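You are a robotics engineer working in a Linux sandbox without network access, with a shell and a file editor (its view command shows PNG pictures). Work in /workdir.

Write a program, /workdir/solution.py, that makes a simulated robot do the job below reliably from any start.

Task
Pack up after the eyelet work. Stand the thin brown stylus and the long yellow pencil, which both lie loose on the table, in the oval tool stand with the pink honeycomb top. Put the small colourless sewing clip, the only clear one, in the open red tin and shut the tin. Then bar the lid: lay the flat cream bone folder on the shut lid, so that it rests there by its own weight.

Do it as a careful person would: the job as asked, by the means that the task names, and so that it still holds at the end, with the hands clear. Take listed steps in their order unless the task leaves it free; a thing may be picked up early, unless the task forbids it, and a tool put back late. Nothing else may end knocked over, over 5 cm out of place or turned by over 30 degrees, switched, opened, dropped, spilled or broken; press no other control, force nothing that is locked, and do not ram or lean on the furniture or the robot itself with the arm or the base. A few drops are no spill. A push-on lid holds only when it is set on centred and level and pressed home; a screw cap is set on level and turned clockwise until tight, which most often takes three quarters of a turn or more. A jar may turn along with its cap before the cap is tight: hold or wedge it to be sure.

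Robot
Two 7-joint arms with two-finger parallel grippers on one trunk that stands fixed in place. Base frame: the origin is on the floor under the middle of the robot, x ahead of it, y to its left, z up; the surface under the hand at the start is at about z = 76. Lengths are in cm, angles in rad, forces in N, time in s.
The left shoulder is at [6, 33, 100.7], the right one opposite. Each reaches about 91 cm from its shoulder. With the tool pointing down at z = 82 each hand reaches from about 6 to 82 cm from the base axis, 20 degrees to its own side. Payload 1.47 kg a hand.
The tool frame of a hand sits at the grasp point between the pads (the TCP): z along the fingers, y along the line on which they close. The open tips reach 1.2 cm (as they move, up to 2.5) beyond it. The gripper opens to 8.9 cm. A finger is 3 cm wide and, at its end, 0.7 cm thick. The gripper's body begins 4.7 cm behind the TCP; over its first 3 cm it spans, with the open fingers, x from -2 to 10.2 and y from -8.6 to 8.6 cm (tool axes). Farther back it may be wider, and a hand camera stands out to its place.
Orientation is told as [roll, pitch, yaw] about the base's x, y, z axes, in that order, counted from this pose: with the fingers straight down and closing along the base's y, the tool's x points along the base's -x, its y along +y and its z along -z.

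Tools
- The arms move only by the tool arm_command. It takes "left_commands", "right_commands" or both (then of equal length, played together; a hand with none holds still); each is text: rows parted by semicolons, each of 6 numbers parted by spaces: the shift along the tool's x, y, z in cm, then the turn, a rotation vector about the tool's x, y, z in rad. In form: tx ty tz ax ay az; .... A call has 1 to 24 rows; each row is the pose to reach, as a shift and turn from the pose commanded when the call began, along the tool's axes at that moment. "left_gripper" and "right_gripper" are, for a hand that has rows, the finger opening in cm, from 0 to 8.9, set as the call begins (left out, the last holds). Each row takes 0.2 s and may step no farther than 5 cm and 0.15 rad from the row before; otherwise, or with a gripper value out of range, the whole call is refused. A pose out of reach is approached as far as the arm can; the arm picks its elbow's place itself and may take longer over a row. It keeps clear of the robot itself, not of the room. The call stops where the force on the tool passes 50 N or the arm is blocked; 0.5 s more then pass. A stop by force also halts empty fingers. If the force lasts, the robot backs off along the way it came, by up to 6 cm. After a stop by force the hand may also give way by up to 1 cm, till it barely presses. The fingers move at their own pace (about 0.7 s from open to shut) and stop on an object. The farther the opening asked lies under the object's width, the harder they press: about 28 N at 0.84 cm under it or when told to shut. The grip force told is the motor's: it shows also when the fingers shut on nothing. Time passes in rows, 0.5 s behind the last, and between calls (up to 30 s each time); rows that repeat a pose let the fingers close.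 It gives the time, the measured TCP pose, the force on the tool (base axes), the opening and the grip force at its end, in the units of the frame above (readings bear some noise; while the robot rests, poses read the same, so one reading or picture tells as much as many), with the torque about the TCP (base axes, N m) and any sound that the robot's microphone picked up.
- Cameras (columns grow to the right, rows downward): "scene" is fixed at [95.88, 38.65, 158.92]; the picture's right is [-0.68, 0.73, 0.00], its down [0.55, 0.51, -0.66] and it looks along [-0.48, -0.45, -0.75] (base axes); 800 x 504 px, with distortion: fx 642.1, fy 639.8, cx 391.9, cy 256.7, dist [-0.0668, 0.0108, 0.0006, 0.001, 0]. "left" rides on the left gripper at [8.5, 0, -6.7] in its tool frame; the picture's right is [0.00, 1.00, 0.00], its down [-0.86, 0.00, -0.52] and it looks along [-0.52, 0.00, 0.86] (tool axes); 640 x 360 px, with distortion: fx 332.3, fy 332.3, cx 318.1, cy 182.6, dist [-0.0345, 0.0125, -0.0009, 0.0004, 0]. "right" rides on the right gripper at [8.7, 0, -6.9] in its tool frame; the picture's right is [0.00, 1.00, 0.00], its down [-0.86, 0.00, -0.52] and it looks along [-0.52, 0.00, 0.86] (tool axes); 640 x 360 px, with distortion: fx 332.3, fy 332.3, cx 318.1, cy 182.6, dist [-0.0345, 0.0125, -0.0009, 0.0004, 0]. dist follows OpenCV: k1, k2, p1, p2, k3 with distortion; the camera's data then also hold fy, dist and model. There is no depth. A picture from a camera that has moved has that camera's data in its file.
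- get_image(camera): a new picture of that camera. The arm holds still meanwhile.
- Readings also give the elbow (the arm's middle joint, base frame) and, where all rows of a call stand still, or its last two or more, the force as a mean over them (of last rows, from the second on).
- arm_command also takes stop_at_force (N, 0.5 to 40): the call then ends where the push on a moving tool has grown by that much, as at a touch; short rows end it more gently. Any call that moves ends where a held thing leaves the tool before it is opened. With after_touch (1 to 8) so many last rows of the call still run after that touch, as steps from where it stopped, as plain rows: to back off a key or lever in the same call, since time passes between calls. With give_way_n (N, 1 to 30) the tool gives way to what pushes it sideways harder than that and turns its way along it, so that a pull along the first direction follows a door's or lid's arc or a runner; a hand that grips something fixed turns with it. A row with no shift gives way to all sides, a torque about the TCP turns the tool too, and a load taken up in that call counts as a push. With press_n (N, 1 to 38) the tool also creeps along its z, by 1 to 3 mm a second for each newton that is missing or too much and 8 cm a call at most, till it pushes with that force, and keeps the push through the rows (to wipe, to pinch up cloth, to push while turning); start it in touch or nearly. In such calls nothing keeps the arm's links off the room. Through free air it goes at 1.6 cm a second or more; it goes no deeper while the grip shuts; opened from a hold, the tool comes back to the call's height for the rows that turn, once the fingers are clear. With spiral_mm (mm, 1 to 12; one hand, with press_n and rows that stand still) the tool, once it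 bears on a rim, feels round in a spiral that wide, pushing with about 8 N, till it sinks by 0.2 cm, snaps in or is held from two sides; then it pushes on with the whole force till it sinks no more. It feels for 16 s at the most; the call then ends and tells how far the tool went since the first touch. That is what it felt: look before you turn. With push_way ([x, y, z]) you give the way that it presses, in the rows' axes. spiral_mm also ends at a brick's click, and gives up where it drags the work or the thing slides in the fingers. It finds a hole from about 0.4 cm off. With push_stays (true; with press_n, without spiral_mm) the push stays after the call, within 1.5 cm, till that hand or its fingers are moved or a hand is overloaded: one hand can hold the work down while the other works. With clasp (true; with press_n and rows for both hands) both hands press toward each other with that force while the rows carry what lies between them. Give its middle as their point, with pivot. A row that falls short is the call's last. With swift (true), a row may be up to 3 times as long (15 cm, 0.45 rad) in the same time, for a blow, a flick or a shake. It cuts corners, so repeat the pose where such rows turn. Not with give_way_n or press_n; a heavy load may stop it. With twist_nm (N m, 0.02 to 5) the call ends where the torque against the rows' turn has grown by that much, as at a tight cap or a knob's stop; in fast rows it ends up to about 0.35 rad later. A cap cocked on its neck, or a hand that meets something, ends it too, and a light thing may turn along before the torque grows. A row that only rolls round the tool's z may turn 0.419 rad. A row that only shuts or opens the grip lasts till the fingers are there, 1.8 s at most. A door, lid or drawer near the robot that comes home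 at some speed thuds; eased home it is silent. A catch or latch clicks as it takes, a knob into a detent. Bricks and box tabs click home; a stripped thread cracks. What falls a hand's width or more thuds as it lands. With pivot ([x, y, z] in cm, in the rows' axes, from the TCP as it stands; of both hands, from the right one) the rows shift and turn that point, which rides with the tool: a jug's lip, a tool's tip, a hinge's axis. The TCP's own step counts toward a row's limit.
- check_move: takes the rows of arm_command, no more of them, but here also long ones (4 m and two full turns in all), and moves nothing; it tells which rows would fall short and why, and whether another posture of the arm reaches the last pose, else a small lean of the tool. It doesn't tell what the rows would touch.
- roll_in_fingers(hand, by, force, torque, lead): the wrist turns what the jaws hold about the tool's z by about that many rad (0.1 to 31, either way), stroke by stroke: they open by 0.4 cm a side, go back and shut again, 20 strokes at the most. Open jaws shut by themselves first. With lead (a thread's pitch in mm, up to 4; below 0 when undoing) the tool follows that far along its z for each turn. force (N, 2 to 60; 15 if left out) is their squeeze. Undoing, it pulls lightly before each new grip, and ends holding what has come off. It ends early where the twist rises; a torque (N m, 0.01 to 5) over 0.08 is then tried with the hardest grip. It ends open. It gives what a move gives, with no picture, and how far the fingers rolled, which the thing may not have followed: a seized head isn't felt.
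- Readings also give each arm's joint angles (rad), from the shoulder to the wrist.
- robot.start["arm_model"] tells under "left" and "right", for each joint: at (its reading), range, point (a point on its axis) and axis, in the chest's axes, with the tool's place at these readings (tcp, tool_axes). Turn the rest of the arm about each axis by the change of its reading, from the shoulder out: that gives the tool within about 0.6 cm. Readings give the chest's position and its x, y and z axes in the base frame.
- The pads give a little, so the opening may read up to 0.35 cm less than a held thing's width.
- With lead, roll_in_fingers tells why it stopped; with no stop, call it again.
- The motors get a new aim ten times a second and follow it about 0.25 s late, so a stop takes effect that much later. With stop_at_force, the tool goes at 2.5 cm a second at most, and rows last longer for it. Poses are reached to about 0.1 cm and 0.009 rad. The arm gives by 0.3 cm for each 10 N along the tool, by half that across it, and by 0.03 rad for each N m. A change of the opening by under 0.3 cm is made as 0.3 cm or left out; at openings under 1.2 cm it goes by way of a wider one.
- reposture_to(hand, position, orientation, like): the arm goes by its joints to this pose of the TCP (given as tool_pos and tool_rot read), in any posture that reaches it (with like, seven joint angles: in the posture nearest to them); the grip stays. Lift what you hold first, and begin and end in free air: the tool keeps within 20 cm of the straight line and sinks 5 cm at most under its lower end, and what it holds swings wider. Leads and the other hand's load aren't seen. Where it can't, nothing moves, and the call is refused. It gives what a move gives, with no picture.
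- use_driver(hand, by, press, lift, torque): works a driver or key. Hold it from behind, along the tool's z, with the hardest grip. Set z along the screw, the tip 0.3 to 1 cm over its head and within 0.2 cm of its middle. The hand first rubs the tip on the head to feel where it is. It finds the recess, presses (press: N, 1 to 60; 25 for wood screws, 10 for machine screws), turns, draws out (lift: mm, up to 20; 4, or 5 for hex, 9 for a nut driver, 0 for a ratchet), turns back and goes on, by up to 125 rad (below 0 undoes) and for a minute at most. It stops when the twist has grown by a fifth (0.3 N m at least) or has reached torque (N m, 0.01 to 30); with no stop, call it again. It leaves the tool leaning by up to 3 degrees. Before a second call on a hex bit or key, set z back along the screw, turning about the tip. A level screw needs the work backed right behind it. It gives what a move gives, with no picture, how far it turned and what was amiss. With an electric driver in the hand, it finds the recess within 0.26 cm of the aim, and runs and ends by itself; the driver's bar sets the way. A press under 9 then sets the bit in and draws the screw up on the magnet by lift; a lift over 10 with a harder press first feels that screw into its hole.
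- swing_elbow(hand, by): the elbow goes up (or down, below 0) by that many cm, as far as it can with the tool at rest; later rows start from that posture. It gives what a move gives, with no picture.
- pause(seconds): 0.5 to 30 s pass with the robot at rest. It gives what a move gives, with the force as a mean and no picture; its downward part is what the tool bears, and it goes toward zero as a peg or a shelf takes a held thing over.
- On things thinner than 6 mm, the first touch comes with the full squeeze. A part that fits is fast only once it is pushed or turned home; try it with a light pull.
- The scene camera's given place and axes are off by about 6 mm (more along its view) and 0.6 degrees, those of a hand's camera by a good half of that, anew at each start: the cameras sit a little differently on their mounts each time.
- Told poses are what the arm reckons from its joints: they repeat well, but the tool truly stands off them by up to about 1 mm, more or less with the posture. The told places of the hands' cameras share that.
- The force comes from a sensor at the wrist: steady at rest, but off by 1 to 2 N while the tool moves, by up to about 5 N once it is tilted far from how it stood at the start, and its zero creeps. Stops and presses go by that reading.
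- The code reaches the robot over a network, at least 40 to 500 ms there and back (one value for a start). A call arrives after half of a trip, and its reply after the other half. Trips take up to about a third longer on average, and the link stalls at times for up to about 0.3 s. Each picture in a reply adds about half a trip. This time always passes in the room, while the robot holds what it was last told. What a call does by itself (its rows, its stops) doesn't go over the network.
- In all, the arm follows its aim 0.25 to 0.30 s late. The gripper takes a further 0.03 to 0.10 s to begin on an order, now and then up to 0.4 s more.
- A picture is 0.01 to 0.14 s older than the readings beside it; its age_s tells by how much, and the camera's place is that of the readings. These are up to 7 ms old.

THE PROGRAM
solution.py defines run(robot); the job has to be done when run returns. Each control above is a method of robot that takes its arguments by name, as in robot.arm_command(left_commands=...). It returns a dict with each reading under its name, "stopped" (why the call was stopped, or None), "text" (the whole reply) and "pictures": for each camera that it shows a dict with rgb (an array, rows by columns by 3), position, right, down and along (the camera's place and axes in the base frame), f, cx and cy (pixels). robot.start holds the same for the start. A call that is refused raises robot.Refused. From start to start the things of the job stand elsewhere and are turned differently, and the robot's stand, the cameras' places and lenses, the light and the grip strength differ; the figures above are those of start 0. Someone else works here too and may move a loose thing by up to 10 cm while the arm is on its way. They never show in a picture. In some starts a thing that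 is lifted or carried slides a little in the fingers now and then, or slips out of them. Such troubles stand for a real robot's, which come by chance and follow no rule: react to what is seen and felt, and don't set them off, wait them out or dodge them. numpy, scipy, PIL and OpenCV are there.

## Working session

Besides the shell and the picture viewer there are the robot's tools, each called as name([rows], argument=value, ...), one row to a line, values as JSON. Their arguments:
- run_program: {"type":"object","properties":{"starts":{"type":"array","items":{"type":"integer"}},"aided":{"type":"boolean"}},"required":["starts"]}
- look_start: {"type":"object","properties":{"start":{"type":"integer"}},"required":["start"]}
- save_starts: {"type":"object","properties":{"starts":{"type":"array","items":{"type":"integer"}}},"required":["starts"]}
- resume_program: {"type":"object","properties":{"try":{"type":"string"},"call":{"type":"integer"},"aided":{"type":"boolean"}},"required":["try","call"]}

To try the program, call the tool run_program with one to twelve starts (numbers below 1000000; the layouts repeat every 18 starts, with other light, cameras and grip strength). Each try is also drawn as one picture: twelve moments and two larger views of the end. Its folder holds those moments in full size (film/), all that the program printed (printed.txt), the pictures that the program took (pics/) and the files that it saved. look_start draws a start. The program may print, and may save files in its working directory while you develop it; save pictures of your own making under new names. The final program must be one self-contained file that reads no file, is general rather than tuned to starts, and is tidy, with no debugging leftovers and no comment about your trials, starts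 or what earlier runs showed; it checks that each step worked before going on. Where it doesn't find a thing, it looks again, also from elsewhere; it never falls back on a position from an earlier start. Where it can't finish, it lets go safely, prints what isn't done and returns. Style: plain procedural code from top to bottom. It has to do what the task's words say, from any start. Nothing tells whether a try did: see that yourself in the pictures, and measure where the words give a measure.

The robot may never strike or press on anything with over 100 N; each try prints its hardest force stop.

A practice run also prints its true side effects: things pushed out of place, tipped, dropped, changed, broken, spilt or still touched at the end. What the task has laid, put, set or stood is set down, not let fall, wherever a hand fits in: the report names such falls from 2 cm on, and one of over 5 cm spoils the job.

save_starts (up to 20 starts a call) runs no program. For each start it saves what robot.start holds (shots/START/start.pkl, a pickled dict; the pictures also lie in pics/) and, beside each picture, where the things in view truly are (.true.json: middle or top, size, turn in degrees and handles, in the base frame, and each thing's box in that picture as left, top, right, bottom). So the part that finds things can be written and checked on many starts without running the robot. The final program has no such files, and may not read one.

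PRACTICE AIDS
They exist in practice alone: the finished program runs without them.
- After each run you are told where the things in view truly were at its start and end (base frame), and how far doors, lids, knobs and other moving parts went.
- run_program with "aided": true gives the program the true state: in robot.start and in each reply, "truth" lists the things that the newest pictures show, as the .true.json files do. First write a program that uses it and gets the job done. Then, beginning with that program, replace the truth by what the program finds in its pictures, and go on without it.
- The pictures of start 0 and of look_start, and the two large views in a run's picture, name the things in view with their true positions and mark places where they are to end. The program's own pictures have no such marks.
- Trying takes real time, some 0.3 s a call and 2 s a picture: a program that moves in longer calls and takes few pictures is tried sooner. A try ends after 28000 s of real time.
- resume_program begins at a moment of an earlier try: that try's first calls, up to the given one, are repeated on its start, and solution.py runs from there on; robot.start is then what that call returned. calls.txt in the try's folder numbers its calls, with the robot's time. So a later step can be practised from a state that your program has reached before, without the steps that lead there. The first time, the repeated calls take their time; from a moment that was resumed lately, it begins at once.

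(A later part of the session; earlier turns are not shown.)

run_program(starts=[22,24,25,26,27,28,29,30,31,32,33,34], aided=true)

```text
start 22: the program ran to its end; ended at 599 s after 252 calls; force stops 0; side effects: none; picture: runs/047_start22/film.png
truly, at the start (base frame, cm): pencil middle [37.5, -11.8, 76.4], turned -90.0 degrees; tool stand middle [55.0, 2.0, 77.7], turned -90.0 degrees; embossing stylus middle [36.0, 9.1, 76.3], turned -90.0 degrees; sewing clip middle [51.0, 32.0, 76.3], turned -90.0 degrees; eyelet tin middle [50.0, 20.0, 76.5], turned -90.0 degrees; tin lid middle [50.0, 25.4, 80.4], turned to 115.0 degrees (shut 0.0, open 115.0); bone folder middle [73.6, -6.1, 76.5], turned -174.0 degrees; clip jaw middle [51.0, 31.8, 76.6], turned to -0.0 degrees (shut 0.0, open 32.0); eyelet middle [50.0, 22.2, 76.3], turned -53.0 degrees; eyelet middle [50.9, 21.1, 76.3], turned -53.0 degrees; eyelet middle [48.8, 20.0, 76.3], turned -53.0 degrees; eyelet middle [50.7, 18.9, 76.3], turned -53.0 degrees; eyelet middle [50.3, 17.8, 76.3], turned -53.0 degrees; plain gift tag middle [63.3, 46.5, 76.0], turned 121.0 degrees; tag end middle [65.6, 47.9, 76.0], turned to 0.0 degrees (shut 0.0, open 80.0)
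truly, at the end (base frame, cm): pencil middle [55.0, -0.8, 83.9], turned 172.0 degrees; tool stand middle [55.0, 2.0, 77.7], turned -90.0 degrees; embossing stylus middle [54.3, 4.6, 82.9], turned -179.0 degrees; eyelet tin middle [50.0, 19.9, 76.5], turned -90.0 degrees; tin lid middle [50.0, 19.9, 77.2], turned to 1.0 degrees (shut 0.0, open 115.0); bone folder middle [50.0, 19.9, 77.6], turned 180.0 degrees; plain gift tag middle [63.3, 46.5, 76.0], turned 121.0 degrees; tag end middle [65.6, 47.9, 76.0], turned to 0.0 degrees (shut 0.0, open 80.0); plain gift tag middle [66.0, 56.2, 76.0], turned 38.0 degrees; tag end middle [67.6, 54.1, 76.0], turned to 0.0 degrees (shut 0.0, open 80.0)
truly, parts that move: tin lid turns from 0 (shut) to 115 (open) degrees: 115 at the start, 0.4 to 115 on the way, 1 at the end; clip jaw turns from 0 (shut) to 32 (open) degrees: -0 at the start, -0 to 2 on the way, -0 at the end; tag end turns from 0 (shut) to 80 (open) degrees: 0 at the start, 0 to 0 on the way, -0 at the end; clip jaw turns from 0 (shut) to 32 (open) degrees: -0 at the start, -0 to -0 on the way, -0 at the end; clip jaw turns from 0 (shut) to 32 (open) degrees: 2 at the start, 2 to 2 on the way, 2 at the end; booklet cover turns from 0 (shut) to 178 (open) degrees: -0 at the start, -0 to -0 on the way, -0 at the end; clip jaw turns from 0 (shut) to 32 (open) degrees: -0 at the start, -0 to -0 on the way, -0 at the end; tag end turns from 0 (shut) to 80 (open) degrees: 0 at the start, 0 to 0 on the way, 0 at the end

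start 24: the program ran to its end; ended at 706 s after 304 calls; force stops 0; side effects: none; picture: runs/047_start24/film.png
truly, at the start (base frame, cm): pencil middle [37.5, -21.7, 76.4], turned -90.0 degrees; tool stand middle [55.0, -8.0, 77.7], turned -90.0 degrees; embossing stylus middle [36.0, -0.9, 76.3], turned -90.0 degrees; sewing clip middle [51.0, 22.0, 76.3], turned -90.0 degrees; eyelet tin middle [50.0, 10.0, 76.5], turned -90.0 degrees; tin lid middle [50.0, 15.4, 80.4], turned to 115.0 degrees (shut 0.0, open 115.0); bone folder middle [73.6, -16.1, 76.5], turned -174.0 degrees; clip jaw middle [51.0, 21.8, 76.6], turned to -0.0 degrees (shut 0.0, open 32.0); eyelet middle [50.0, 12.2, 76.3], turned -53.0 degrees; eyelet middle [48.8, 10.0, 76.3], turned -53.0 degrees; eyelet middle [50.9, 11.1, 76.3], turned -53.0 degrees; eyelet middle [50.7, 8.9, 76.3], turned -53.0 degrees; eyelet middle [50.3, 7.8, 76.3], turned -53.0 degrees; pear card middle [72.5, -21.8, 77.6], turned 23.0 degrees; plain gift tag middle [63.2, 36.5, 76.0], turned 121.0 degrees; glue bottle middle [75.1, 1.4, 78.2], turned 146.0 degrees
truly, at the end (base frame, cm): pencil middle [55.4, -10.8, 83.8], turned 164.0 degrees; tool stand middle [55.0, -8.0, 77.7], turned -90.0 degrees; embossing stylus middle [53.9, -4.4, 82.3], turned 178.0 degrees; sewing clip middle [47.9, 15.6, 76.3], turned -157.0 degrees; eyelet tin middle [50.0, 10.0, 76.5], turned -90.0 degrees; tin lid middle [50.0, 15.4, 80.4], turned to 115.0 degrees (shut 0.0, open 115.0); bone folder middle [73.6, -16.1, 76.5], turned -174.0 degrees; clip jaw middle [47.7, 15.5, 76.6], turned to -0.0 degrees (shut 0.0, open 32.0); plain gift tag middle [63.2, 36.5, 76.0], turned 121.0 degrees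; eyelet middle [50.0, 12.2, 76.3], turned -53.0 degrees; tag end middle [65.6, 37.9, 76.0], turned to 0.0 degrees (shut 0.0, open 80.0); eyelet middle [48.8, 10.0, 76.3], turned -53.0 degrees; eyelet middle [50.9, 11.1, 76.3], turned -53.0 degrees; plain gift tag middle [66.0, 46.2, 76.0], turned 38.0 degrees; eyelet middle [50.7, 8.9, 76.3], turned -53.0 degrees; tag end middle [67.6, 44.1, 76.0], turned to 0.0 degrees (shut 0.0, open 80.0)
truly, parts that move: tin lid turns from 0 (shut) to 115 (open) degrees: 115 at the start, 115 to 115 on the way, 115 at the end; clip jaw turns from 0 (shut) to 32 (open) degrees: -0 at the start, -0 to 2 on the way, -0 at the end; tag end turns from 0 (shut) to 80 (open) degrees: 0 at the start, 0 to 0 on the way, -0 at the end; clip jaw turns from 0 (shut) to 32 (open) degrees: -0 at the start, -0 to -0 on the way, -0 at the end; clip jaw turns from 0 (shut) to 32 (open) degrees: 2 at the start, 2 to 2 on the way, 2 at the end; tag end turns from 0 (shut) to 80 (open) degrees: 0 at the start, 0 to 0 on the way, 0 at the end; tag end turns from 0 (shut) to 80 (open) degrees: 0 at the start, 0 to 0 on the way, 0 at the end; booklet cover turns from 0 (shut) to 178 (open) degrees: -0 at the start, -0 to -0 on the way, -0 at the end
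Trouble: there is no room to get at the clip
Trouble: there is no room to get at the clip
Trouble: there is no room to get at the clip
Trouble: there is no room to get at the clip
Trouble: there is no room to get at the clip
Trouble: there is no room to get at the clip
Trouble: there is no room to get at the clip
Trouble: there is no room to get at the clip
Trouble: there is no room to get at the clip
Not done: put the clip in the tin
Not done: shut the tin
Not done: lay the folder on the lid

start 25: the program ran to its end; ended at 2164 s after 904 calls; force stops 0; side effects: none; picture: runs/047_start25/film.png
truly, at the start (base frame, cm): pencil middle [37.5, -26.8, 76.4], turned -90.0 degrees; tool stand middle [55.0, -13.0, 77.7], turned -90.0 degrees; embossing stylus middle [36.0, -5.9, 76.3], turned -90.0 degrees; sewing clip middle [51.0, 17.0, 76.3], turned -90.0 degrees; eyelet tin middle [50.0, 5.0, 76.5], turned -90.0 degrees; tin lid middle [50.0, 10.4, 80.4], turned to 115.0 degrees (shut 0.0, open 115.0); bone folder middle [73.6, -21.1, 76.5], turned -174.0 degrees; clip jaw middle [51.0, 16.8, 76.6], turned to -0.0 degrees (shut 0.0, open 32.0); eyelet middle [50.0, 7.2, 76.3], turned -53.0 degrees; eyelet middle [48.8, 5.0, 76.3], turned -53.0 degrees; eyelet middle [50.9, 6.1, 76.3], turned -53.0 degrees; eyelet middle [50.7, 3.9, 76.3], turned -53.0 degrees; eyelet middle [50.3, 2.8, 76.3], turned -53.0 degrees; plain gift tag middle [63.3, 31.5, 76.0], turned 121.0 degrees; tag end middle [65.6, 32.9, 76.0], turned to 0.0 degrees (shut 0.0, open 80.0); pear card middle [72.5, -26.8, 77.6], turned 23.0 degrees
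truly, at the end (base frame, cm): pencil middle [55.5, -12.8, 83.9], turned 90.0 degrees; tool stand middle [55.9, -10.0, 77.7], turned -91.0 degrees; embossing stylus middle [57.0, -6.5, 82.0], turned 155.0 degrees; eyelet tin middle [50.0, 5.0, 76.5], turned -90.0 degrees; tin lid middle [50.0, 10.4, 80.4], turned to 115.0 degrees (shut 0.0, open 115.0); bone folder middle [73.6, -21.1, 76.5], turned -174.0 degrees; plain gift tag middle [63.3, 31.5, 76.0], turned 121.0 degrees; tag end middle [65.6, 32.9, 76.0], turned to 0.0 degrees (shut 0.0, open 80.0); plain gift tag middle [66.0, 41.2, 76.0], turned 38.0 degrees; tag end middle [67.6, 39.1, 76.0], turned to 0.0 degrees (shut 0.0, open 80.0); eyelet middle [50.0, 7.2, 76.3], turned -53.0 degrees; album page middle [67.5, 51.5, 76.0], turned -73.0 degrees; eyelet middle [50.9, 6.1, 76.3], turned -53.0 degrees; eyelet middle [48.8, 5.0, 76.3], turned -53.0 degrees; eyelet middle [50.7, 3.9, 76.3], turned -53.0 degrees
truly, parts that move: tin lid turns from 0 (shut) to 115 (open) degrees: 115 at the start, 115 to 115 on the way, 115 at the end; clip jaw turns from 0 (shut) to 32 (open) degrees: -0 at the start, -0 to 2 on the way, -0 at the end; tag end turns from 0 (shut) to 80 (open) degrees: 0 at the start, 0 to 0 on the way, 0 at the end; clip jaw turns from 0 (shut) to 32 (open) degrees: -0 at the start, -0 to -0 on the way, -0 at the end; clip jaw turns from 0 (shut) to 32 (open) degrees: 2 at the start, 2 to 2 on the way, 2 at the end; tag end turns from 0 (shut) to 80 (open) degrees: 0 at the start, 0 to 0 on the way, 0 at the end; tag end turns from 0 (shut) to 80 (open) degrees: 0 at the start, 0 to 0 on the way, 0 at the end; booklet cover turns from 0 (shut) to 178 (open) degrees: -0 at the start, -0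 to -0 on the way, -0 at the end
Trouble: the right arm fell short
Trouble: the clip wasn't found
Trouble: the clip wasn't found
Trouble: the clip wasn't found
Trouble: the clip wasn't found
Trouble: the clip wasn't found
Trouble: the clip wasn't found
Trouble: the clip wasn't found
Trouble: the clip wasn't found
Trouble: the clip wasn't found
Not done: put the clip in the tin
Not done: shut the tin
Not done: lay the folder on the lid

start 26: the program ran to its end; ended at 498 s after 213 calls; force stops 0; side effects: none; picture: runs/047_start26/film.png
truly, at the start (base frame, cm): pencil middle [32.5, -21.8, 76.4], turned -90.0 degrees; tool stand middle [50.0, -8.0, 77.7], turned -90.0 degrees; embossing stylus middle [31.0, -0.9, 76.3], turned -90.0 degrees; sewing clip middle [46.0, 22.0, 76.3], turned -90.0 degrees; eyelet tin middle [45.0, 10.0, 76.5], turned -90.0 degrees; tin lid middle [45.0, 15.4, 80.4], turned to 115.0 degrees (shut 0.0, open 115.0); bone folder middle [68.6, -16.1, 76.5], turned -174.0 degrees; clip jaw middle [46.0, 21.8, 76.6], turned to -0.0 degrees (shut 0.0, open 32.0); eyelet middle [45.0, 12.2, 76.3], turned -53.0 degrees; eyelet middle [45.9, 11.1, 76.3], turned -53.0 degrees; eyelet middle [43.8, 10.0, 76.3], turned -53.0 degrees; eyelet middle [45.7, 8.9, 76.3], turned -53.0 degrees; eyelet middle [45.3, 7.8, 76.3], turned -53.0 degrees; plain gift tag middle [58.3, 36.5, 76.0], turned 121.0 degrees; pear card middle [67.5, -21.8, 77.6], turned 23.0 degrees; tag end middle [60.6, 37.9, 76.0], turned to 0.0 degrees (shut 0.0, open 80.0)
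truly, at the end (base frame, cm): pencil middle [50.3, -10.9, 83.9], turned 174.0 degrees; tool stand middle [50.0, -8.0, 77.7], turned -90.0 degrees; embossing stylus middle [49.3, -5.4, 82.9], turned -167.0 degrees; eyelet tin middle [45.0, 9.9, 76.5], turned -90.0 degrees; tin lid middle [45.0, 9.9, 77.2], turned to 0.5 degrees (shut 0.0, open 115.0); bone folder middle [44.9, 9.7, 77.5], turned -135.0 degrees; plain gift tag middle [58.3, 36.5, 76.0], turned 121.0 degrees; tag end middle [60.6, 37.9, 76.0], turned to 0.0 degrees (shut 0.0, open 80.0); plain gift tag middle [61.0, 46.2, 76.0], turned 38.0 degrees; tag end middle [62.6, 44.1, 76.0], turned to 0.0 degrees (shut 0.0, open 80.0); album page middle [62.5, 56.5, 76.0], turned -73.0 degrees; offcut card middle [67.9, -27.1, 76.0], turned 19.0 degrees; garden photo middle [70.5, 38.5, 76.0], turned -109.0 degrees; pear card middle [67.5, -21.8, 77.6], turned 23.0 degrees; ruler middle [71.6, -32.1, 76.2], turned -33.0 degrees; beach photo middle [72.0, 47.5, 76.0], turned -66.0 degrees
truly, parts that move: tin lid turns from 0 (shut) to 115 (open) degrees: 115 at the start, -0 to 115 on the way, 0.5 at the end; clip jaw turns from 0 (shut) to 32 (open) degrees: -0 at the start, -0 to 2.1 on the way, 2.1 at the end; tag end turns from 0 (shut) to 80 (open) degrees: 0 at the start, 0 to 0 on the way, -0 at the end; clip jaw turns from 0 (shut) to 32 (open) degrees: -0 at the start, -0 to -0 on the way, -0 at the end; clip jaw turns from 0 (shut) to 32 (open) degrees: 2 at the start, 2 to 2 on the way, 2 at the end; tag end turns from 0 (shut) to 80 (open) degrees: 0 at the start, 0 to 0 on the way, 0 at the end; tag end turns from 0 (shut) to 80 (open) degrees: 0 at the start, 0 to 0 on the way, 0 at the end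; booklet cover turns from 0 (shut) to 178 (open) degrees: -0 at the start, -0 to -0 on the way, -0 at the end

start 27: the program ran to its end; ended at 472 s after 213 calls; force stops 0; side effects: none; picture: runs/047_start27/film.png
truly, at the start (base frame, cm): pencil middle [32.5, -16.8, 76.4], turned -90.0 degrees; tool stand middle [50.0, -3.0, 77.7], turned -90.0 degrees; embossing stylus middle [31.0, 4.1, 76.3], turned -90.0 degrees; sewing clip middle [46.0, 27.0, 76.3], turned -90.0 degrees; eyelet tin middle [45.0, 15.0, 76.5], turned -90.0 degrees; tin lid middle [45.0, 20.4, 80.4], turned to 115.0 degrees (shut 0.0, open 115.0); bone folder middle [68.6, -11.1, 76.5], turned -174.0 degrees; clip jaw middle [46.0, 26.8, 76.6], turned to -0.0 degrees (shut 0.0, open 32.0); eyelet middle [45.0, 17.2, 76.3], turned -53.0 degrees; eyelet middle [43.8, 15.0, 76.3], turned -53.0 degrees; eyelet middle [45.9, 16.1, 76.3], turned -53.0 degrees; eyelet middle [45.7, 13.9, 76.3], turned -53.0 degrees; eyelet middle [45.3, 12.8, 76.3], turned -53.0 degrees; plain gift tag middle [58.3, 41.5, 76.0], turned 121.0 degrees; tag end middle [60.6, 42.9, 76.0], turned to 0.0 degrees (shut 0.0, open 80.0); clip jaw middle [66.9, 10.2, 76.8], turned to 2.0 degrees (shut 0.0, open 32.0)
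truly, at the end (base frame, cm): pencil middle [50.4, -5.9, 83.8], turned 176.0 degrees; tool stand middle [50.0, -3.0, 77.7], turned -90.0 degrees; embossing stylus middle [49.2, -0.4, 82.9], turned -178.0 degrees; eyelet tin middle [45.0, 14.5, 76.5], turned -90.0 degrees; tin lid middle [45.0, 14.5, 77.3], turned to 2.0 degrees (shut 0.0, open 115.0); bone folder middle [45.1, 14.5, 77.6], turned 180.0 degrees; plain gift tag middle [58.3, 41.5, 76.0], turned 121.0 degrees; tag end middle [60.6, 42.9, 76.0], turned to 0.0 degrees (shut 0.0, open 80.0); plain gift tag middle [61.0, 51.2, 76.0], turned 38.0 degrees; tag end middle [62.6, 49.1, 76.0], turned to 0.0 degrees (shut 0.0, open 80.0); garden photo middle [70.5, 43.5, 76.0], turned -109.0 degrees; album page middle [62.5, 61.5, 76.0], turned -73.0 degrees; offcut card middle [67.9, -22.1, 76.0], turned 19.0 degrees; pear card middle [67.5, -16.8, 77.6], turned 23.0 degrees; ruler middle [71.6, -27.1, 76.2], turned -33.0 degrees
truly, parts that move: tin lid turns from 0 (shut) to 115 (open) degrees: 115 at the start, 0 to 115 on the way, 2 at the end; clip jaw turns from 0 (shut) to 32 (open) degrees: -0 at the start, -0 to -0 on the way, -0 at the end; tag end turns from 0 (shut) to 80 (open) degrees: 0 at the start, 0 to 0 on the way, -0 at the end; clip jaw turns from 0 (shut) to 32 (open) degrees: 2 at the start, 2 to 2 on the way, 2 at the end; clip jaw turns from 0 (shut) to 32 (open) degrees: -0 at the start, -0 to 2 on the way, 2 at the end; booklet cover turns from 0 (shut) to 178 (open) degrees: -0 at the start, -0 to -0 on the way, -0 at the end; clip jaw turns from 0 (shut) to 32 (open) degrees: -0 at the start, -0 to -0 on the way, -0 at the end; tag end turns from 0 (shut) to 80 (open) degrees: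 0 at the start, 0 to 0 on the way, 0 at the end

start 28: the program ran to its end; ended at 589 s after 245 calls; force stops 0; side effects: none; picture: runs/047_start28/film.png
truly, at the start (base frame, cm): pencil middle [47.5, -16.8, 76.4], turned -90.0 degrees; tool stand middle [65.0, -3.0, 77.7], turned -90.0 degrees; embossing stylus middle [46.0, 4.1, 76.3], turned -90.0 degrees; sewing clip middle [61.0, 27.0, 76.3], turned -90.0 degrees; eyelet tin middle [60.0, 15.0, 76.5], turned -90.0 degrees; tin lid middle [60.0, 20.4, 80.4], turned to 115.0 degrees (shut 0.0, open 115.0); bone folder middle [83.6, -11.1, 76.5], turned -174.0 degrees; clip jaw middle [61.0, 26.8, 76.6], turned to -0.0 degrees (shut 0.0, open 32.0); eyelet middle [60.0, 17.2, 76.3], turned -53.0 degrees; eyelet middle [60.9, 16.1, 76.3], turned -53.0 degrees; eyelet middle [58.8, 15.0, 76.3], turned -53.0 degrees; eyelet middle [60.7, 13.9, 76.3], turned -53.0 degrees; plain gift tag middle [73.3, 41.5, 76.0], turned 121.0 degrees; eyelet middle [60.3, 12.8, 76.3], turned -53.0 degrees; tag end middle [75.6, 42.9, 76.0], turned to 0.0 degrees (shut 0.0, open 80.0); plain gift tag middle [76.0, 51.2, 76.0], turned 38.0 degrees
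truly, at the end (base frame, cm): pencil middle [65.3, -5.7, 83.8], turned -156.0 degrees; tool stand middle [65.0, -3.0, 77.7], turned -90.0 degrees; embossing stylus middle [64.1, -0.3, 82.8], turned 173.0 degrees; eyelet tin middle [60.2, 14.7, 76.5], turned -89.0 degrees; tin lid middle [60.2, 14.7, 77.2], turned to 1.1 degrees (shut 0.0, open 115.0); bone folder middle [59.7, 14.5, 77.6], turned -137.0 degrees
truly, parts that move: tin lid turns from 0 (shut) to 115 (open) degrees: 115 at the start, 0 to 115 on the way, 1.1 at the end; clip jaw turns from 0 (shut) to 32 (open) degrees: -0 at the start, -0 to 2 on the way, -0 at the end; tag end turns from 0 (shut) to 80 (open) degrees: 0 at the start, 0 to 0 on the way, -0 at the end; clip jaw turns from 0 (shut) to 32 (open) degrees: -0 at the start, -0 to -0 on the way, -0 at the end; clip jaw turns from 0 (shut) to 32 (open) degrees: 2 at the start, 2 to 2 on the way, 2 at the end; pliers handle turns from 0 (shut) to 8 (open) degrees: -0 at the start, -0 to -0 on the way, -0 at the end; clip jaw turns from 0 (shut) to 32 (open) degrees: -0 at the start, -0 to -0 on the way, -0 at the end; clip jaw turns from 0 (shut) to 32 (open) degrees: -0 at the start, -0 to -0 on the way, -0 at the end

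start 29: the program ran to its end; ended at 572 s after 287 calls; force stops 0; side effects: none; picture: runs/047_start29/film.png
truly, at the start (base frame, cm): pencil middle [37.5, -21.8, 76.4], turned -90.0 degrees; tool stand middle [55.0, -8.0, 77.7], turned -90.0 degrees; embossing stylus middle [36.0, -0.9, 76.3], turned -90.0 degrees; sewing clip middle [51.0, 22.0, 76.3], turned -90.0 degrees; eyelet tin middle [50.0, 10.0, 76.5], turned -90.0 degrees; tin lid middle [50.0, 15.4, 80.4], turned to 115.0 degrees (shut 0.0, open 115.0); bone folder middle [73.6, -16.1, 76.5], turned -174.0 degrees; clip jaw middle [51.0, 21.8, 76.6], turned to -0.0 degrees (shut 0.0, open 32.0); eyelet middle [50.0, 12.2, 76.3], turned -53.0 degrees; eyelet middle [48.8, 10.0, 76.3], turned -53.0 degrees; eyelet middle [50.9, 11.1, 76.3], turned -53.0 degrees; eyelet middle [50.3, 7.8, 76.3], turned -53.0 degrees; eyelet middle [50.7, 8.9, 76.3], turned -53.0 degrees; pear card middle [72.5, -21.8, 77.6], turned 23.0 degrees; glue bottle middle [75.1, 1.4, 78.2], turned 146.0 degrees; clip jaw middle [71.9, 5.2, 76.8], turned to 2.0 degrees (shut 0.0, open 32.0)
truly, at the end (base frame, cm): pencil middle [55.0, -10.8, 83.9], turned 131.0 degrees; tool stand middle [55.0, -8.0, 77.7], turned -90.0 degrees; embossing stylus middle [54.4, -5.4, 82.9], turned -169.0 degrees; eyelet tin middle [50.4, 9.0, 76.5], turned -90.0 degrees; tin lid middle [50.4, 9.0, 77.2], turned to 0.7 degrees (shut 0.0, open 115.0); bone folder middle [50.5, 9.2, 77.5], turned -180.0 degrees; plain gift tag middle [63.3, 36.5, 76.0], turned 121.0 degrees; tag end middle [65.6, 37.9, 76.0], turned to 0.0 degrees (shut 0.0, open 80.0); plain gift tag middle [66.0, 46.2, 76.0], turned 38.0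 degrees; tag end middle [67.6, 44.1, 76.0], turned to 0.0 degrees (shut 0.0, open 80.0); rubber stamp middle [65.0, -56.0, 79.2], turned -80.0 degrees; album page middle [67.5, 56.5, 76.0], turned -73.0 degrees
truly, parts that move: tin lid turns from 0 (shut) to 115 (open) degrees: 115 at the start, 0.6 to 115 on the way, 0.7 at the end; clip jaw turns from 0 (shut) to 32 (open) degrees: -0 at the start, -0 to -0 on the way, -0 at the end; clip jaw turns from 0 (shut) to 32 (open) degrees: 2 at the start, 2 to 2 on the way, 2 at the end; clip jaw turns from 0 (shut) to 32 (open) degrees: -0 at the start, -0 to 32 on the way, -0 at the end; tag end turns from 0 (shut) to 80 (open) degrees: 0 at the start, 0 to 0 on the way, -0 at the end; tag end turns from 0 (shut) to 80 (open) degrees: 0 at the start, 0 to 0 on the way, 0 at the end; tag end turns from 0 (shut) to 80 (open) degrees: 0 at the start, 0 to 0 on the way, 0 at the end; booklet cover turns from 0 (shut) to 178 (open) degrees: -0 at the start, -0 to -0 on the way, -0 at the end

start 30: the program ran to its end; ended at 489 s after 238 calls; force stops 0; side effects: none; picture: runs/047_start30/film.png
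truly, at the start (base frame, cm): pencil middle [47.5, -31.8, 76.4], turned -90.0 degrees; tool stand middle [65.0, -18.0, 77.7], turned -90.0 degrees; embossing stylus middle [46.0, -10.9, 76.3], turned -90.0 degrees; sewing clip middle [61.0, 12.0, 76.3], turned -90.0 degrees; eyelet tin middle [60.0, 0.0, 76.5], turned -90.0 degrees; tin lid middle [60.0, 5.4, 80.4], turned to 115.0 degrees (shut 0.0, open 115.0); bone folder middle [83.6, -26.1, 76.5], turned -174.0 degrees; clip jaw middle [61.0, 11.8, 76.6], turned to -0.0 degrees (shut 0.0, open 32.0); eyelet middle [58.8, 0.0, 76.3], turned -53.0 degrees; eyelet middle [60.0, 2.2, 76.3], turned -53.0 degrees; eyelet middle [60.9, 1.1, 76.3], turned -53.0 degrees; eyelet middle [60.7, -1.1, 76.3], turned -53.0 degrees; eyelet middle [60.3, -2.2, 76.3], turned -53.0 degrees
truly, at the end (base frame, cm): pencil middle [65.0, -21.1, 83.9], turned 158.0 degrees; tool stand middle [65.0, -18.0, 77.7], turned -90.0 degrees; embossing stylus middle [65.5, -15.4, 82.8], turned 178.0 degrees; sewing clip middle [64.6, 4.6, 76.3], turned 29.0 degrees; eyelet tin middle [60.0, 0.0, 76.5], turned -90.0 degrees; tin lid middle [60.0, 5.4, 80.4], turned to 115.0 degrees (shut 0.0, open 115.0); bone folder middle [83.6, -26.1, 76.5], turned -174.0 degrees
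truly, parts that move: tin lid turns from 0 (shut) to 115 (open) degrees: 115 at the start, 115 to 115 on the way, 115 at the end; clip jaw turns from 0 (shut) to 32 (open) degrees: -0 at the start, -0 to 2 on the way, -0 at the end; tag end turns from 0 (shut) to 80 (open) degrees: 0 at the start, 0 to 0 on the way, 0 at the end; clip jaw turns from 0 (shut) to 32 (open) degrees: -0 at the start, -0 to -0 on the way, -0 at the end; clip jaw turns from 0 (shut) to 32 (open) degrees: 2 at the start, 2 to 2 on the way, 2 at the end; booklet cover turns from 0 (shut) to 178 (open) degrees: -0 at the start, -0 to -0 on the way, -0 at the end; tag end turns from 0 (shut) to 80 (open) degrees: 0 at the start, 0 to 0 on the way, 0 at the end; tag end turns from 0 (shut) to 80 (open) degrees: -0 at the start, -0 to -0 on the way, -0 at the end
Trouble: the left arm fell short
Trouble: the left arm fell short
Trouble: the left arm fell short
Trouble: the left arm fell short
Trouble: the left arm fell short
Trouble: the left arm fell short
Trouble: the left arm fell short
Trouble: the left arm fell short
Not done: put the clip in the tin
Not done: shut the tin
Not done: lay the folder on the lid

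start 31: the program ran to its end; ended at 583 s after 284 calls; force stops 0; side effects: card pear was pushed out of place; picture: runs/047_start31/film.png
truly, at the start (base frame, cm): pencil middle [47.5, -31.8, 76.4], turned -90.0 degrees; tool stand middle [65.0, -18.0, 77.7], turned -90.0 degrees; embossing stylus middle [46.0, -10.9, 76.3], turned -90.0 degrees; sewing clip middle [61.0, 12.0, 76.3], turned -90.0 degrees; eyelet tin middle [60.0, 0.0, 76.5], turned -90.0 degrees; tin lid middle [60.0, 5.4, 80.4], turned to 115.0 degrees (shut 0.0, open 115.0); bone folder middle [83.6, -26.1, 76.5], turned -174.0 degrees; clip jaw middle [61.0, 11.8, 76.6], turned to -0.0 degrees (shut 0.0, open 32.0); eyelet middle [60.0, 2.2, 76.3], turned -53.0 degrees; eyelet middle [58.8, 0.0, 76.3], turned -53.0 degrees; eyelet middle [60.9, 1.1, 76.3], turned -53.0 degrees; eyelet middle [60.7, -1.1, 76.3], turned -53.0 degrees; eyelet middle [60.3, -2.2, 76.3], turned -53.0 degrees; plain gift tag middle [73.3, 26.5, 76.0], turned 121.0 degrees; tag end middle [75.6, 27.9, 76.0], turned to 0.0 degrees (shut 0.0, open 80.0)
truly, at the end (base frame, cm): pencil middle [65.0, -20.8, 83.9], turned 155.0 degrees; tool stand middle [65.0, -18.0, 77.7], turned -90.0 degrees; embossing stylus middle [65.1, -15.4, 82.9], turned 134.0 degrees; sewing clip middle [61.2, -0.4, 76.6], turned -139.0 degrees; eyelet tin middle [60.1, 0.0, 76.5], turned -90.0 degrees; tin lid middle [60.1, 0.0, 77.2], turned to 0.8 degrees (shut 0.0, open 115.0); bone folder middle [60.2, 0.2, 77.5], turned -135.0 degrees
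truly, parts that move: tin lid turns from 0 (shut) to 115 (open) degrees: 115 at the start, 0.8 to 115 on the way, 0.8 at the end; clip jaw turns from 0 (shut) to 32 (open) degrees: -0 at the start, -0 to 2 on the way, 2 at the end; tag end turns from 0 (shut) to 80 (open) degrees: 0 at the start, 0 to 0 on the way, -0 at the end; clip jaw turns from 0 (shut) to 32 (open) degrees: -0 at the start, -0 to -0 on the way, -0 at the end; clip jaw turns from 0 (shut) to 32 (open) degrees: 2 at the start, 2 to 2.2 on the way, 2.2 at the end; booklet cover turns from 0 (shut) to 178 (open) degrees: -0 at the start, -0 to -0 on the way, -0 at the end; clip jaw turns from 0 (shut) to 32 (open) degrees: -0 at the start, -0 to -0 on the way, -0 at the end; tag end turns from 0 (shut) to 80 (open) degrees: 0 at the start, 0 to 0 on the way, 0 at the end

start 32: the program ran to its end; ended at 425 s after 209 calls; force stops 0; side effects: none; picture: runs/047_start32/film.png
truly, at the start (base frame, cm): pencil middle [32.5, -31.8, 76.4], turned -90.0 degrees; tool stand middle [50.0, -18.0, 77.7], turned -90.0 degrees; embossing stylus middle [31.0, -10.9, 76.3], turned -90.0 degrees; sewing clip middle [46.0, 12.0, 76.3], turned -90.0 degrees; eyelet tin middle [45.0, 0.0, 76.5], turned -90.0 degrees; tin lid middle [45.0, 5.4, 80.4], turned to 115.0 degrees (shut 0.0, open 115.0); bone folder middle [68.6, -26.1, 76.5], turned -174.0 degrees; clip jaw middle [46.0, 11.8, 76.6], turned to -0.0 degrees (shut 0.0, open 32.0); eyelet middle [45.0, 2.2, 76.3], turned -53.0 degrees; eyelet middle [43.8, 0.0, 76.3], turned -53.0 degrees; eyelet middle [45.9, 1.1, 76.3], turned -53.0 degrees; eyelet middle [45.7, -1.1, 76.3], turned -53.0 degrees; eyelet middle [45.3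, -2.2, 76.3], turned -53.0 degrees; pear card middle [67.5, -31.8, 77.6], turned 23.0 degrees; plain gift tag middle [58.3, 26.5, 76.0], turned 121.0 degrees
truly, at the end (base frame, cm): pencil middle [50.0, -20.9, 83.9], turned 139.0 degrees; tool stand middle [50.0, -18.0, 77.7], turned -90.0 degrees; embossing stylus middle [49.3, -15.4, 82.9], turned 173.0 degrees; eyelet tin middle [45.0, -0.1, 76.5], turned -90.0 degrees; tin lid middle [45.0, -0.1, 77.2], turned to 1.0 degrees (shut 0.0, open 115.0); bone folder middle [45.1, -0.1, 77.6], turned 180.0 degrees; plain gift tag middle [58.3, 26.5, 76.0], turned 121.0 degrees; plain gift tag middle [61.0, 36.2, 76.0], turned 38.0 degrees; tag end middle [60.6, 27.9, 76.0], turned to 0.0 degrees (shut 0.0, open 80.0); tag end middle [62.6, 34.1, 76.0], turned to 0.0 degrees (shut 0.0, open 80.0); album page middle [62.5, 46.5, 76.0], turned -73.0 degrees; pear card middle [67.5, -31.8, 77.6], turned 23.0 degrees; offcut card middle [67.9, -37.1, 76.0], turned 19.0 degrees; rubber stamp middle [60.0, -66.0, 79.2], turned -80.0 degrees; ruler middle [71.6, -42.1, 76.2], turned -33.0 degrees; garden photo middle [70.5, 28.5, 76.0], turned -109.0 degrees
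truly, parts that move: tin lid turns from 0 (shut) to 115 (open) degrees: 115 at the start, 0.2 to 115 on the way, 1 at the end; clip jaw turns from 0 (shut) to 32 (open) degrees: -0 at the start, -0 to 2 on the way, -0 at the end; tag end turns from 0 (shut) to 80 (open) degrees: 0 at the start, 0 to 0 on the way, 0 at the end; tag end turns from 0 (shut) to 80 (open) degrees: 0 at the start, 0 to 0 on the way, 0 at the end; clip jaw turns from 0 (shut) to 32 (open) degrees: 2 at the start, 2 to 2 on the way, 2 at the end; booklet cover turns from 0 (shut) to 178 (open) degrees: -0 at the start, -0 to -0 on the way, -0 at the end; clip jaw turns from 0 (shut) to 32 (open) degrees: 2.1 at the start, 2.1 to 2.1 on the way, 2.1 at the end; tag end turns from 0 (shut) to 80 (open) degrees: -0 at the start, -0 to -0 on the way, -0 at the end

start 33: the program ran to its end; ended at 768 s after 357 calls; force stops 0; side effects: none; picture: runs/047_start33/film.png
truly, at the start (base frame, cm): pencil middle [42.5, -31.7, 76.4], turned -90.0 degrees; tool stand middle [60.0, -18.0, 77.7], turned -90.0 degrees; embossing stylus middle [41.0, -10.9, 76.3], turned -90.0 degrees; sewing clip middle [56.0, 12.0, 76.3], turned -90.0 degrees; eyelet tin middle [55.0, 0.0, 76.5], turned -90.0 degrees; tin lid middle [55.0, 5.4, 80.4], turned to 115.0 degrees (shut 0.0, open 115.0); bone folder middle [78.6, -26.1, 76.5], turned -174.0 degrees; clip jaw middle [56.0, 11.8, 76.6], turned to -0.0 degrees (shut 0.0, open 32.0); eyelet middle [55.0, 2.2, 76.3], turned -53.0 degrees; eyelet middle [53.8, 0.0, 76.3], turned -53.0 degrees; eyelet middle [55.9, 1.1, 76.3], turned -53.0 degrees; eyelet middle [55.7, -1.1, 76.3], turned -53.0 degrees; eyelet middle [55.3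, -2.2, 76.3], turned -53.0 degrees; plain gift tag middle [68.2, 26.5, 76.0], turned 121.0 degrees; tag end middle [70.6, 27.9, 76.0], turned to 0.0 degrees (shut 0.0, open 80.0); plain gift tag middle [71.0, 36.2, 76.0], turned 38.0 degrees
truly, at the end (base frame, cm): pencil middle [60.5, -20.8, 83.8], turned 157.0 degrees; tool stand middle [60.0, -18.0, 77.7], turned -90.0 degrees; embossing stylus middle [60.2, -15.3, 82.9], turned 166.0 degrees; sewing clip middle [54.7, 0.4, 76.7], turned 84.0 degrees; eyelet tin middle [55.3, -0.7, 76.5], turned -93.0 degrees; tin lid middle [55.3, -0.7, 77.3], turned to 2.1 degrees (shut 0.0, open 115.0); bone folder middle [55.3, -0.6, 77.6], turned -138.0 degrees
truly, parts that move: tin lid turns from 0 (shut) to 115 (open) degrees: 115 at the start, 1.4 to 115 on the way, 2.1 at the end; clip jaw turns from 0 (shut) to 32 (open) degrees: -0 at the start, -0 to 2 on the way, -0 at the end; tag end turns from 0 (shut) to 80 (open) degrees: 0 at the start, 0 to 0 on the way, -0 at the end; tag end turns from 0 (shut) to 80 (open) degrees: 0 at the start, 0 to 0 on the way, 0 at the end; tag end turns from 0 (shut) to 80 (open) degrees: 0 at the start, 0 to 0 on the way, 0 at the end; clip jaw turns from 0 (shut) to 32 (open) degrees: -0 at the start, -0 to -0 on the way, -0 at the end; clip jaw turns from 0 (shut) to 32 (open) degrees: 2 at the start, 2 to 2 on the way, 2 at the end; booklet cover turns from 0 (shut) to 178 (open) degrees: -0 at the start, -0 to -0 on the way, -0 at the end
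Trouble: the left arm fell short
Trouble: there is no room to take the clip

start 34: the program ran to its end; ended at 581 s after 285 calls; force stops 0; side effects: bone folder was dropped, not set down; picture: runs/047_start34/film.png
truly, at the start (base frame, cm): pencil middle [37.5, -21.8, 76.4], turned -90.0 degrees; tool stand middle [55.0, -8.0, 77.7], turned -90.0 degrees; embossing stylus middle [36.0, -0.9, 76.3], turned -90.0 degrees; sewing clip middle [51.0, 22.0, 76.3], turned -90.0 degrees; eyelet tin middle [50.0, 10.0, 76.5], turned -90.0 degrees; tin lid middle [50.0, 15.4, 80.4], turned to 115.0 degrees (shut 0.0, open 115.0); bone folder middle [73.6, -16.1, 76.5], turned -174.0 degrees; clip jaw middle [51.0, 21.8, 76.6], turned to -0.0 degrees (shut 0.0, open 32.0); eyelet middle [50.0, 12.2, 76.3], turned -53.0 degrees; eyelet middle [48.8, 10.0, 76.3], turned -53.0 degrees; eyelet middle [50.9, 11.1, 76.3], turned -53.0 degrees; eyelet middle [50.7, 8.9, 76.3], turned -53.0 degrees; eyelet middle [50.3, 7.8, 76.3], turned -53.0 degrees; plain gift tag middle [63.3, 36.5, 76.0], turned 121.0 degrees; tag end middle [65.6, 37.9, 76.0], turned to 0.0 degrees (shut 0.0, open 80.0); clip jaw middle [71.9, 5.2, 76.8], turned to 2.0 degrees (shut 0.0, open 32.0)
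truly, at the end (base frame, cm): pencil middle [55.1, -10.5, 83.8], turned 165.0 degrees; tool stand middle [55.0, -8.0, 77.7], turned -90.0 degrees; embossing stylus middle [54.3, -5.3, 82.9], turned 174.0 degrees; eyelet tin middle [50.1, 9.7, 76.5], turned -90.0 degrees; tin lid middle [50.1, 9.7, 77.2], turned to 0.7 degrees (shut 0.0, open 115.0); bone folder middle [50.1, 9.6, 77.5], turned 180.0 degrees; rubber stamp middle [65.0, -56.0, 79.2], turned -80.0 degrees
truly, parts that move: tin lid turns from 0 (shut) to 115 (open) degrees: 115 at the start, 0.7 to 115 on the way, 0.7 at the end; clip jaw turns from 0 (shut) to 32 (open) degrees: -0 at the start, -0 to -0 on the way, -0 at the end; tag end turns from 0 (shut) to 80 (open) degrees: 0 at the start, 0 to 0 on the way, -0 at the end; clip jaw turns from 0 (shut) to 32 (open) degrees: 2 at the start, 2 to 2 on the way, 2 at the end; clip jaw turns from 0 (shut) to 32 (open) degrees: -0 at the start, -0 to 2 on the way, -0 at the end; tag end turns from 0 (shut) to 80 (open) degrees: 0 at the start, 0 to 0 on the way, 0 at the end; tag end turns from 0 (shut) to 80 (open) degrees: 0 at the start, 0 to 0 on the way, 0 at the end; booklet cover turns from 0 (shut) to 178 (open) degrees: -0 at the start, -0 to -0 on the way, -0 at the end
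```

```bash
cd /workdir && ls runs | tail -3 && for s in 24 25 30 33; do echo "== $s"; grep -E "INJECT|MOVED|Trouble|Done|standing_rod" runs/047_start$s/log.txt | grep -v "wasn't found\|no room to get" | cut -c1-175 | head -30; done
```

```text
047_start32
047_start33
047_start34
== 24
INJECTED DROP stylus [40.56 -3.8  80.55  1.51 -0.    0.  ]
  MOVED embossing stylus [40.6, -3.7, 78.3] -3.0 -> [40.6, -3.7, 76.3] -3.0 90
Trouble: the fingers have lost the stylus
     standing_rod ('stylus', (array([[54.59, -9.14, 79.4 ],
     standing_rod ('stylus', (array([[55.34, -9.2 , 79.4 ],
     standing_rod ('stylus', (array([[53.  , -7.58, 79.4 ],
INJECTED DROP stylus [54.57 -8.41 90.08 -1.64  0.05  0.78]
  MOVED embossing stylus [54.8, -5.9, 87.3] -170.0 -> [55.0, -5.9, 82.9] -174.0 2
  MOVED embossing stylus [54.8, -5.9, 82.9] -174.0 -> [53.9, -4.4, 82.3] 178.0 26
Trouble: the fingers have lost the stylus
     standing_rod ('stylus', (array([[54.17, -5.64, 79.4 ],
Done: stand the stylus in the stand
  MOVED pencil [54.8, -10.9, 83.9] 165.0 -> [55.4, -10.8, 83.8] 165.0 8
     standing_rod ('pencil', (array([[ 54.57, -10.82,  79.4 ],
Done: stand the pencil in the stand
INJECTED DROP clip [48.86 18.03 88.21 -1.22  0.09 -0.27]
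  MOVED sewing clip [48.8, 18.1, 85.6] -71.0 -> [46.5, 17.6, 76.4] 34.0 12
Trouble: the fingers have lost the clip
  MOVED sewing clip [46.5, 17.7, 76.3] 33.0 -> [47.1, 16.2, 76.3] 161.0 0
  MOVED sewing clip [47.1, 16.2, 76.3] 161.0 -> [47.9, 15.6, 76.3] -157.0 0
== 25
     standing_rod ('stylus', (array([[ 54.97, -10.76,  79.4 ],
Done: stand the stylus in the stand
INJECTED DROP pencil [ 47.94 -21.97  90.31  -1.95   0.29   0.73]
  MOVED pencil [48.9, -19.7, 88.4] 158.0 -> [48.6, -19.7, 83.5] 158.0 3
Trouble: the right arm fell short
  MOVED tool stand [55.0, -13.0, 77.7] -90.0 -> [55.9, -10.0, 77.7] -91.0 0
  MOVED embossing stylus [55.2, -10.4, 82.9] 169.0 -> [57.0, -6.5, 82.0] 155.0 33
  MOVED pencil [44.8, -18.6, 77.3] -22.0 -> [45.0, -18.6, 76.4] -22.0 90
     standing_rod ('pencil', (array([[ 54.53, -13.42,  79.4 ],
     standing_rod ('pencil', (array([[ 54.55, -17.02,  79.4 ],
     standing_rod ('pencil', (array([[ 54.55, -17.02,  79.4 ],
INJECTED DROP pencil [ 50.95 -14.4   90.37  -1.95   0.29   0.73]
  MOVED pencil [51.9, -12.2, 88.4] 141.0 -> [52.9, -6.4, 81.5] 135.0 111
  MOVED pencil [52.9, -6.4, 81.5] 135.0 -> [48.0, -3.2, 76.4] 127.0 90
Trouble: the fingers have lost the pencil
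     standing_rod ('pencil', (array([[ 56.3 , -14.43,  79.4 ],
     standing_rod ('pencil', (array([[ 55.77, -10.5 ,  79.4 ],
     standing_rod ('pencil', (array([[56.73, -7.19, 79.4 ],
     standing_rod ('pencil', (array([[ 55.49, -13.34,  79.4 ],
Done: stand the pencil in the stand
INJECTED DROP clip [50.53 13.59 88.24 -1.57 -0.   -0.3 ]
  MOVED sewing clip [50.6, 13.6, 85.7] -90.0 -> [49.8, 13.1, 76.3] 119.0 0
Trouble: the fingers have lost the clip
== 30
     standing_rod ('stylus', (array([[ 64.91, -15.65,  79.4 ],
Done: stand the stylus in the stand
     standing_rod ('pencil', (array([[ 64.51, -21.29,  79.4 ],
Done: stand the pencil in the stand
INJECTED DROP clip [60.7  10.15 88.23 -1.57  0.01 -0.3 ]
  MOVED sewing clip [60.7, 10.2, 85.7] -90.0 -> [60.8, 6.0, 76.5] 103.0 165
Trouble: the fingers have lost the clip
  MOVED sewing clip [60.4, 5.6, 76.6] 81.0 -> [60.5, 10.6, 76.6] 81.0 166
Trouble: the left arm fell short
INJECTED DROP clip [60.37  8.21 88.11  1.46  0.02  0.15]
  MOVED sewing clip [60.3, 8.0, 85.9] 84.0 -> [64.6, 4.6, 76.3] 29.0 0
Trouble: the fingers have lost the clip
Trouble: the left arm fell short
Trouble: the left arm fell short
Trouble: the left arm fell short
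Trouble: the left arm fell short
Trouble: the left arm fell short
Trouble: the left arm fell short
Trouble: the left arm fell short
== 33
INJECTED DROP stylus [ 45.71 -14.98  90.22  -1.72   0.11   0.77]
  MOVED embossing stylus [46.1, -12.5, 87.4] -178.0 -> [47.2, -7.3, 76.7] 168.0 86
Trouble: the fingers have lost the stylus
     standing_rod ('stylus', (array([[ 62.08, -20.77,  79.4 ],
     standing_rod ('stylus', (array([[ 61.93, -20.9 ,  79.4 ],
     standing_rod ('stylus', (array([[ 57.94, -15.22,  79.4 ],
INJECTED DROP stylus [45.11 -9.2  81.02 -0.62 -0.01 -0.  ]
  MOVED embossing stylus [45.2, -9.3, 78.8] 55.0 -> [45.0, -9.2, 76.3] 54.0 90
Trouble: the fingers have lost the stylus
     standing_rod ('stylus', (array([[ 61.92, -19.69,  79.4 ],
     standing_rod ('stylus', (array([[ 61.95, -19.47,  79.4 ],
     standing_rod ('stylus', (array([[ 61.92, -19.65,  79.4 ],
     standing_rod ('stylus', (array([[ 60.12, -15.56,  79.4 ],
Done: stand the stylus in the stand
  MOVED pencil [59.8, -21.0, 83.9] 158.0 -> [60.5, -20.8, 83.8] 157.0 10
     standing_rod ('pencil', (array([[ 59.72, -21.17,  79.4 ],
Done: stand the pencil in the stand
INJECTED DROP clip [55.   -3.75 87.47  1.58  0.    0.16]
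  MOVED sewing clip [55.0, -3.9, 85.1] -90.0 -> [55.4, -5.1, 76.8] -119.0 23
Trouble: the fingers have lost the clip
Trouble: the left arm fell short
  MOVED sewing clip [55.4, -5.1, 76.8] -119.0 -> [63.6, -6.6, 76.3] 4.0 0
  MOVED sewing clip [63.7, -6.9, 76.3] -1.0 -> [58.7, -6.8, 76.4] -1.0 2
  MOVED sewing clip [58.7, -7.0, 76.3] 1.0 -> [53.7, -6.9, 76.4] 1.0 1
Trouble: there is no room to take the clip
INJECTED DROP clip [54.17 -2.62 84.57 -2.36  0.    0.  ]
  MOVED sewing clip [54.3, -2.5, 82.3] 45.0 -> [54.3, 1.1, 76.8] 95.0 114
Trouble: the fingers have lost the clip
  MOVED sewing clip [54.3, 1.1, 76.8] 95.0 -> [54.8, 0.6, 76.8] 84.0 118
Trouble: the fingers have lost the clip
```

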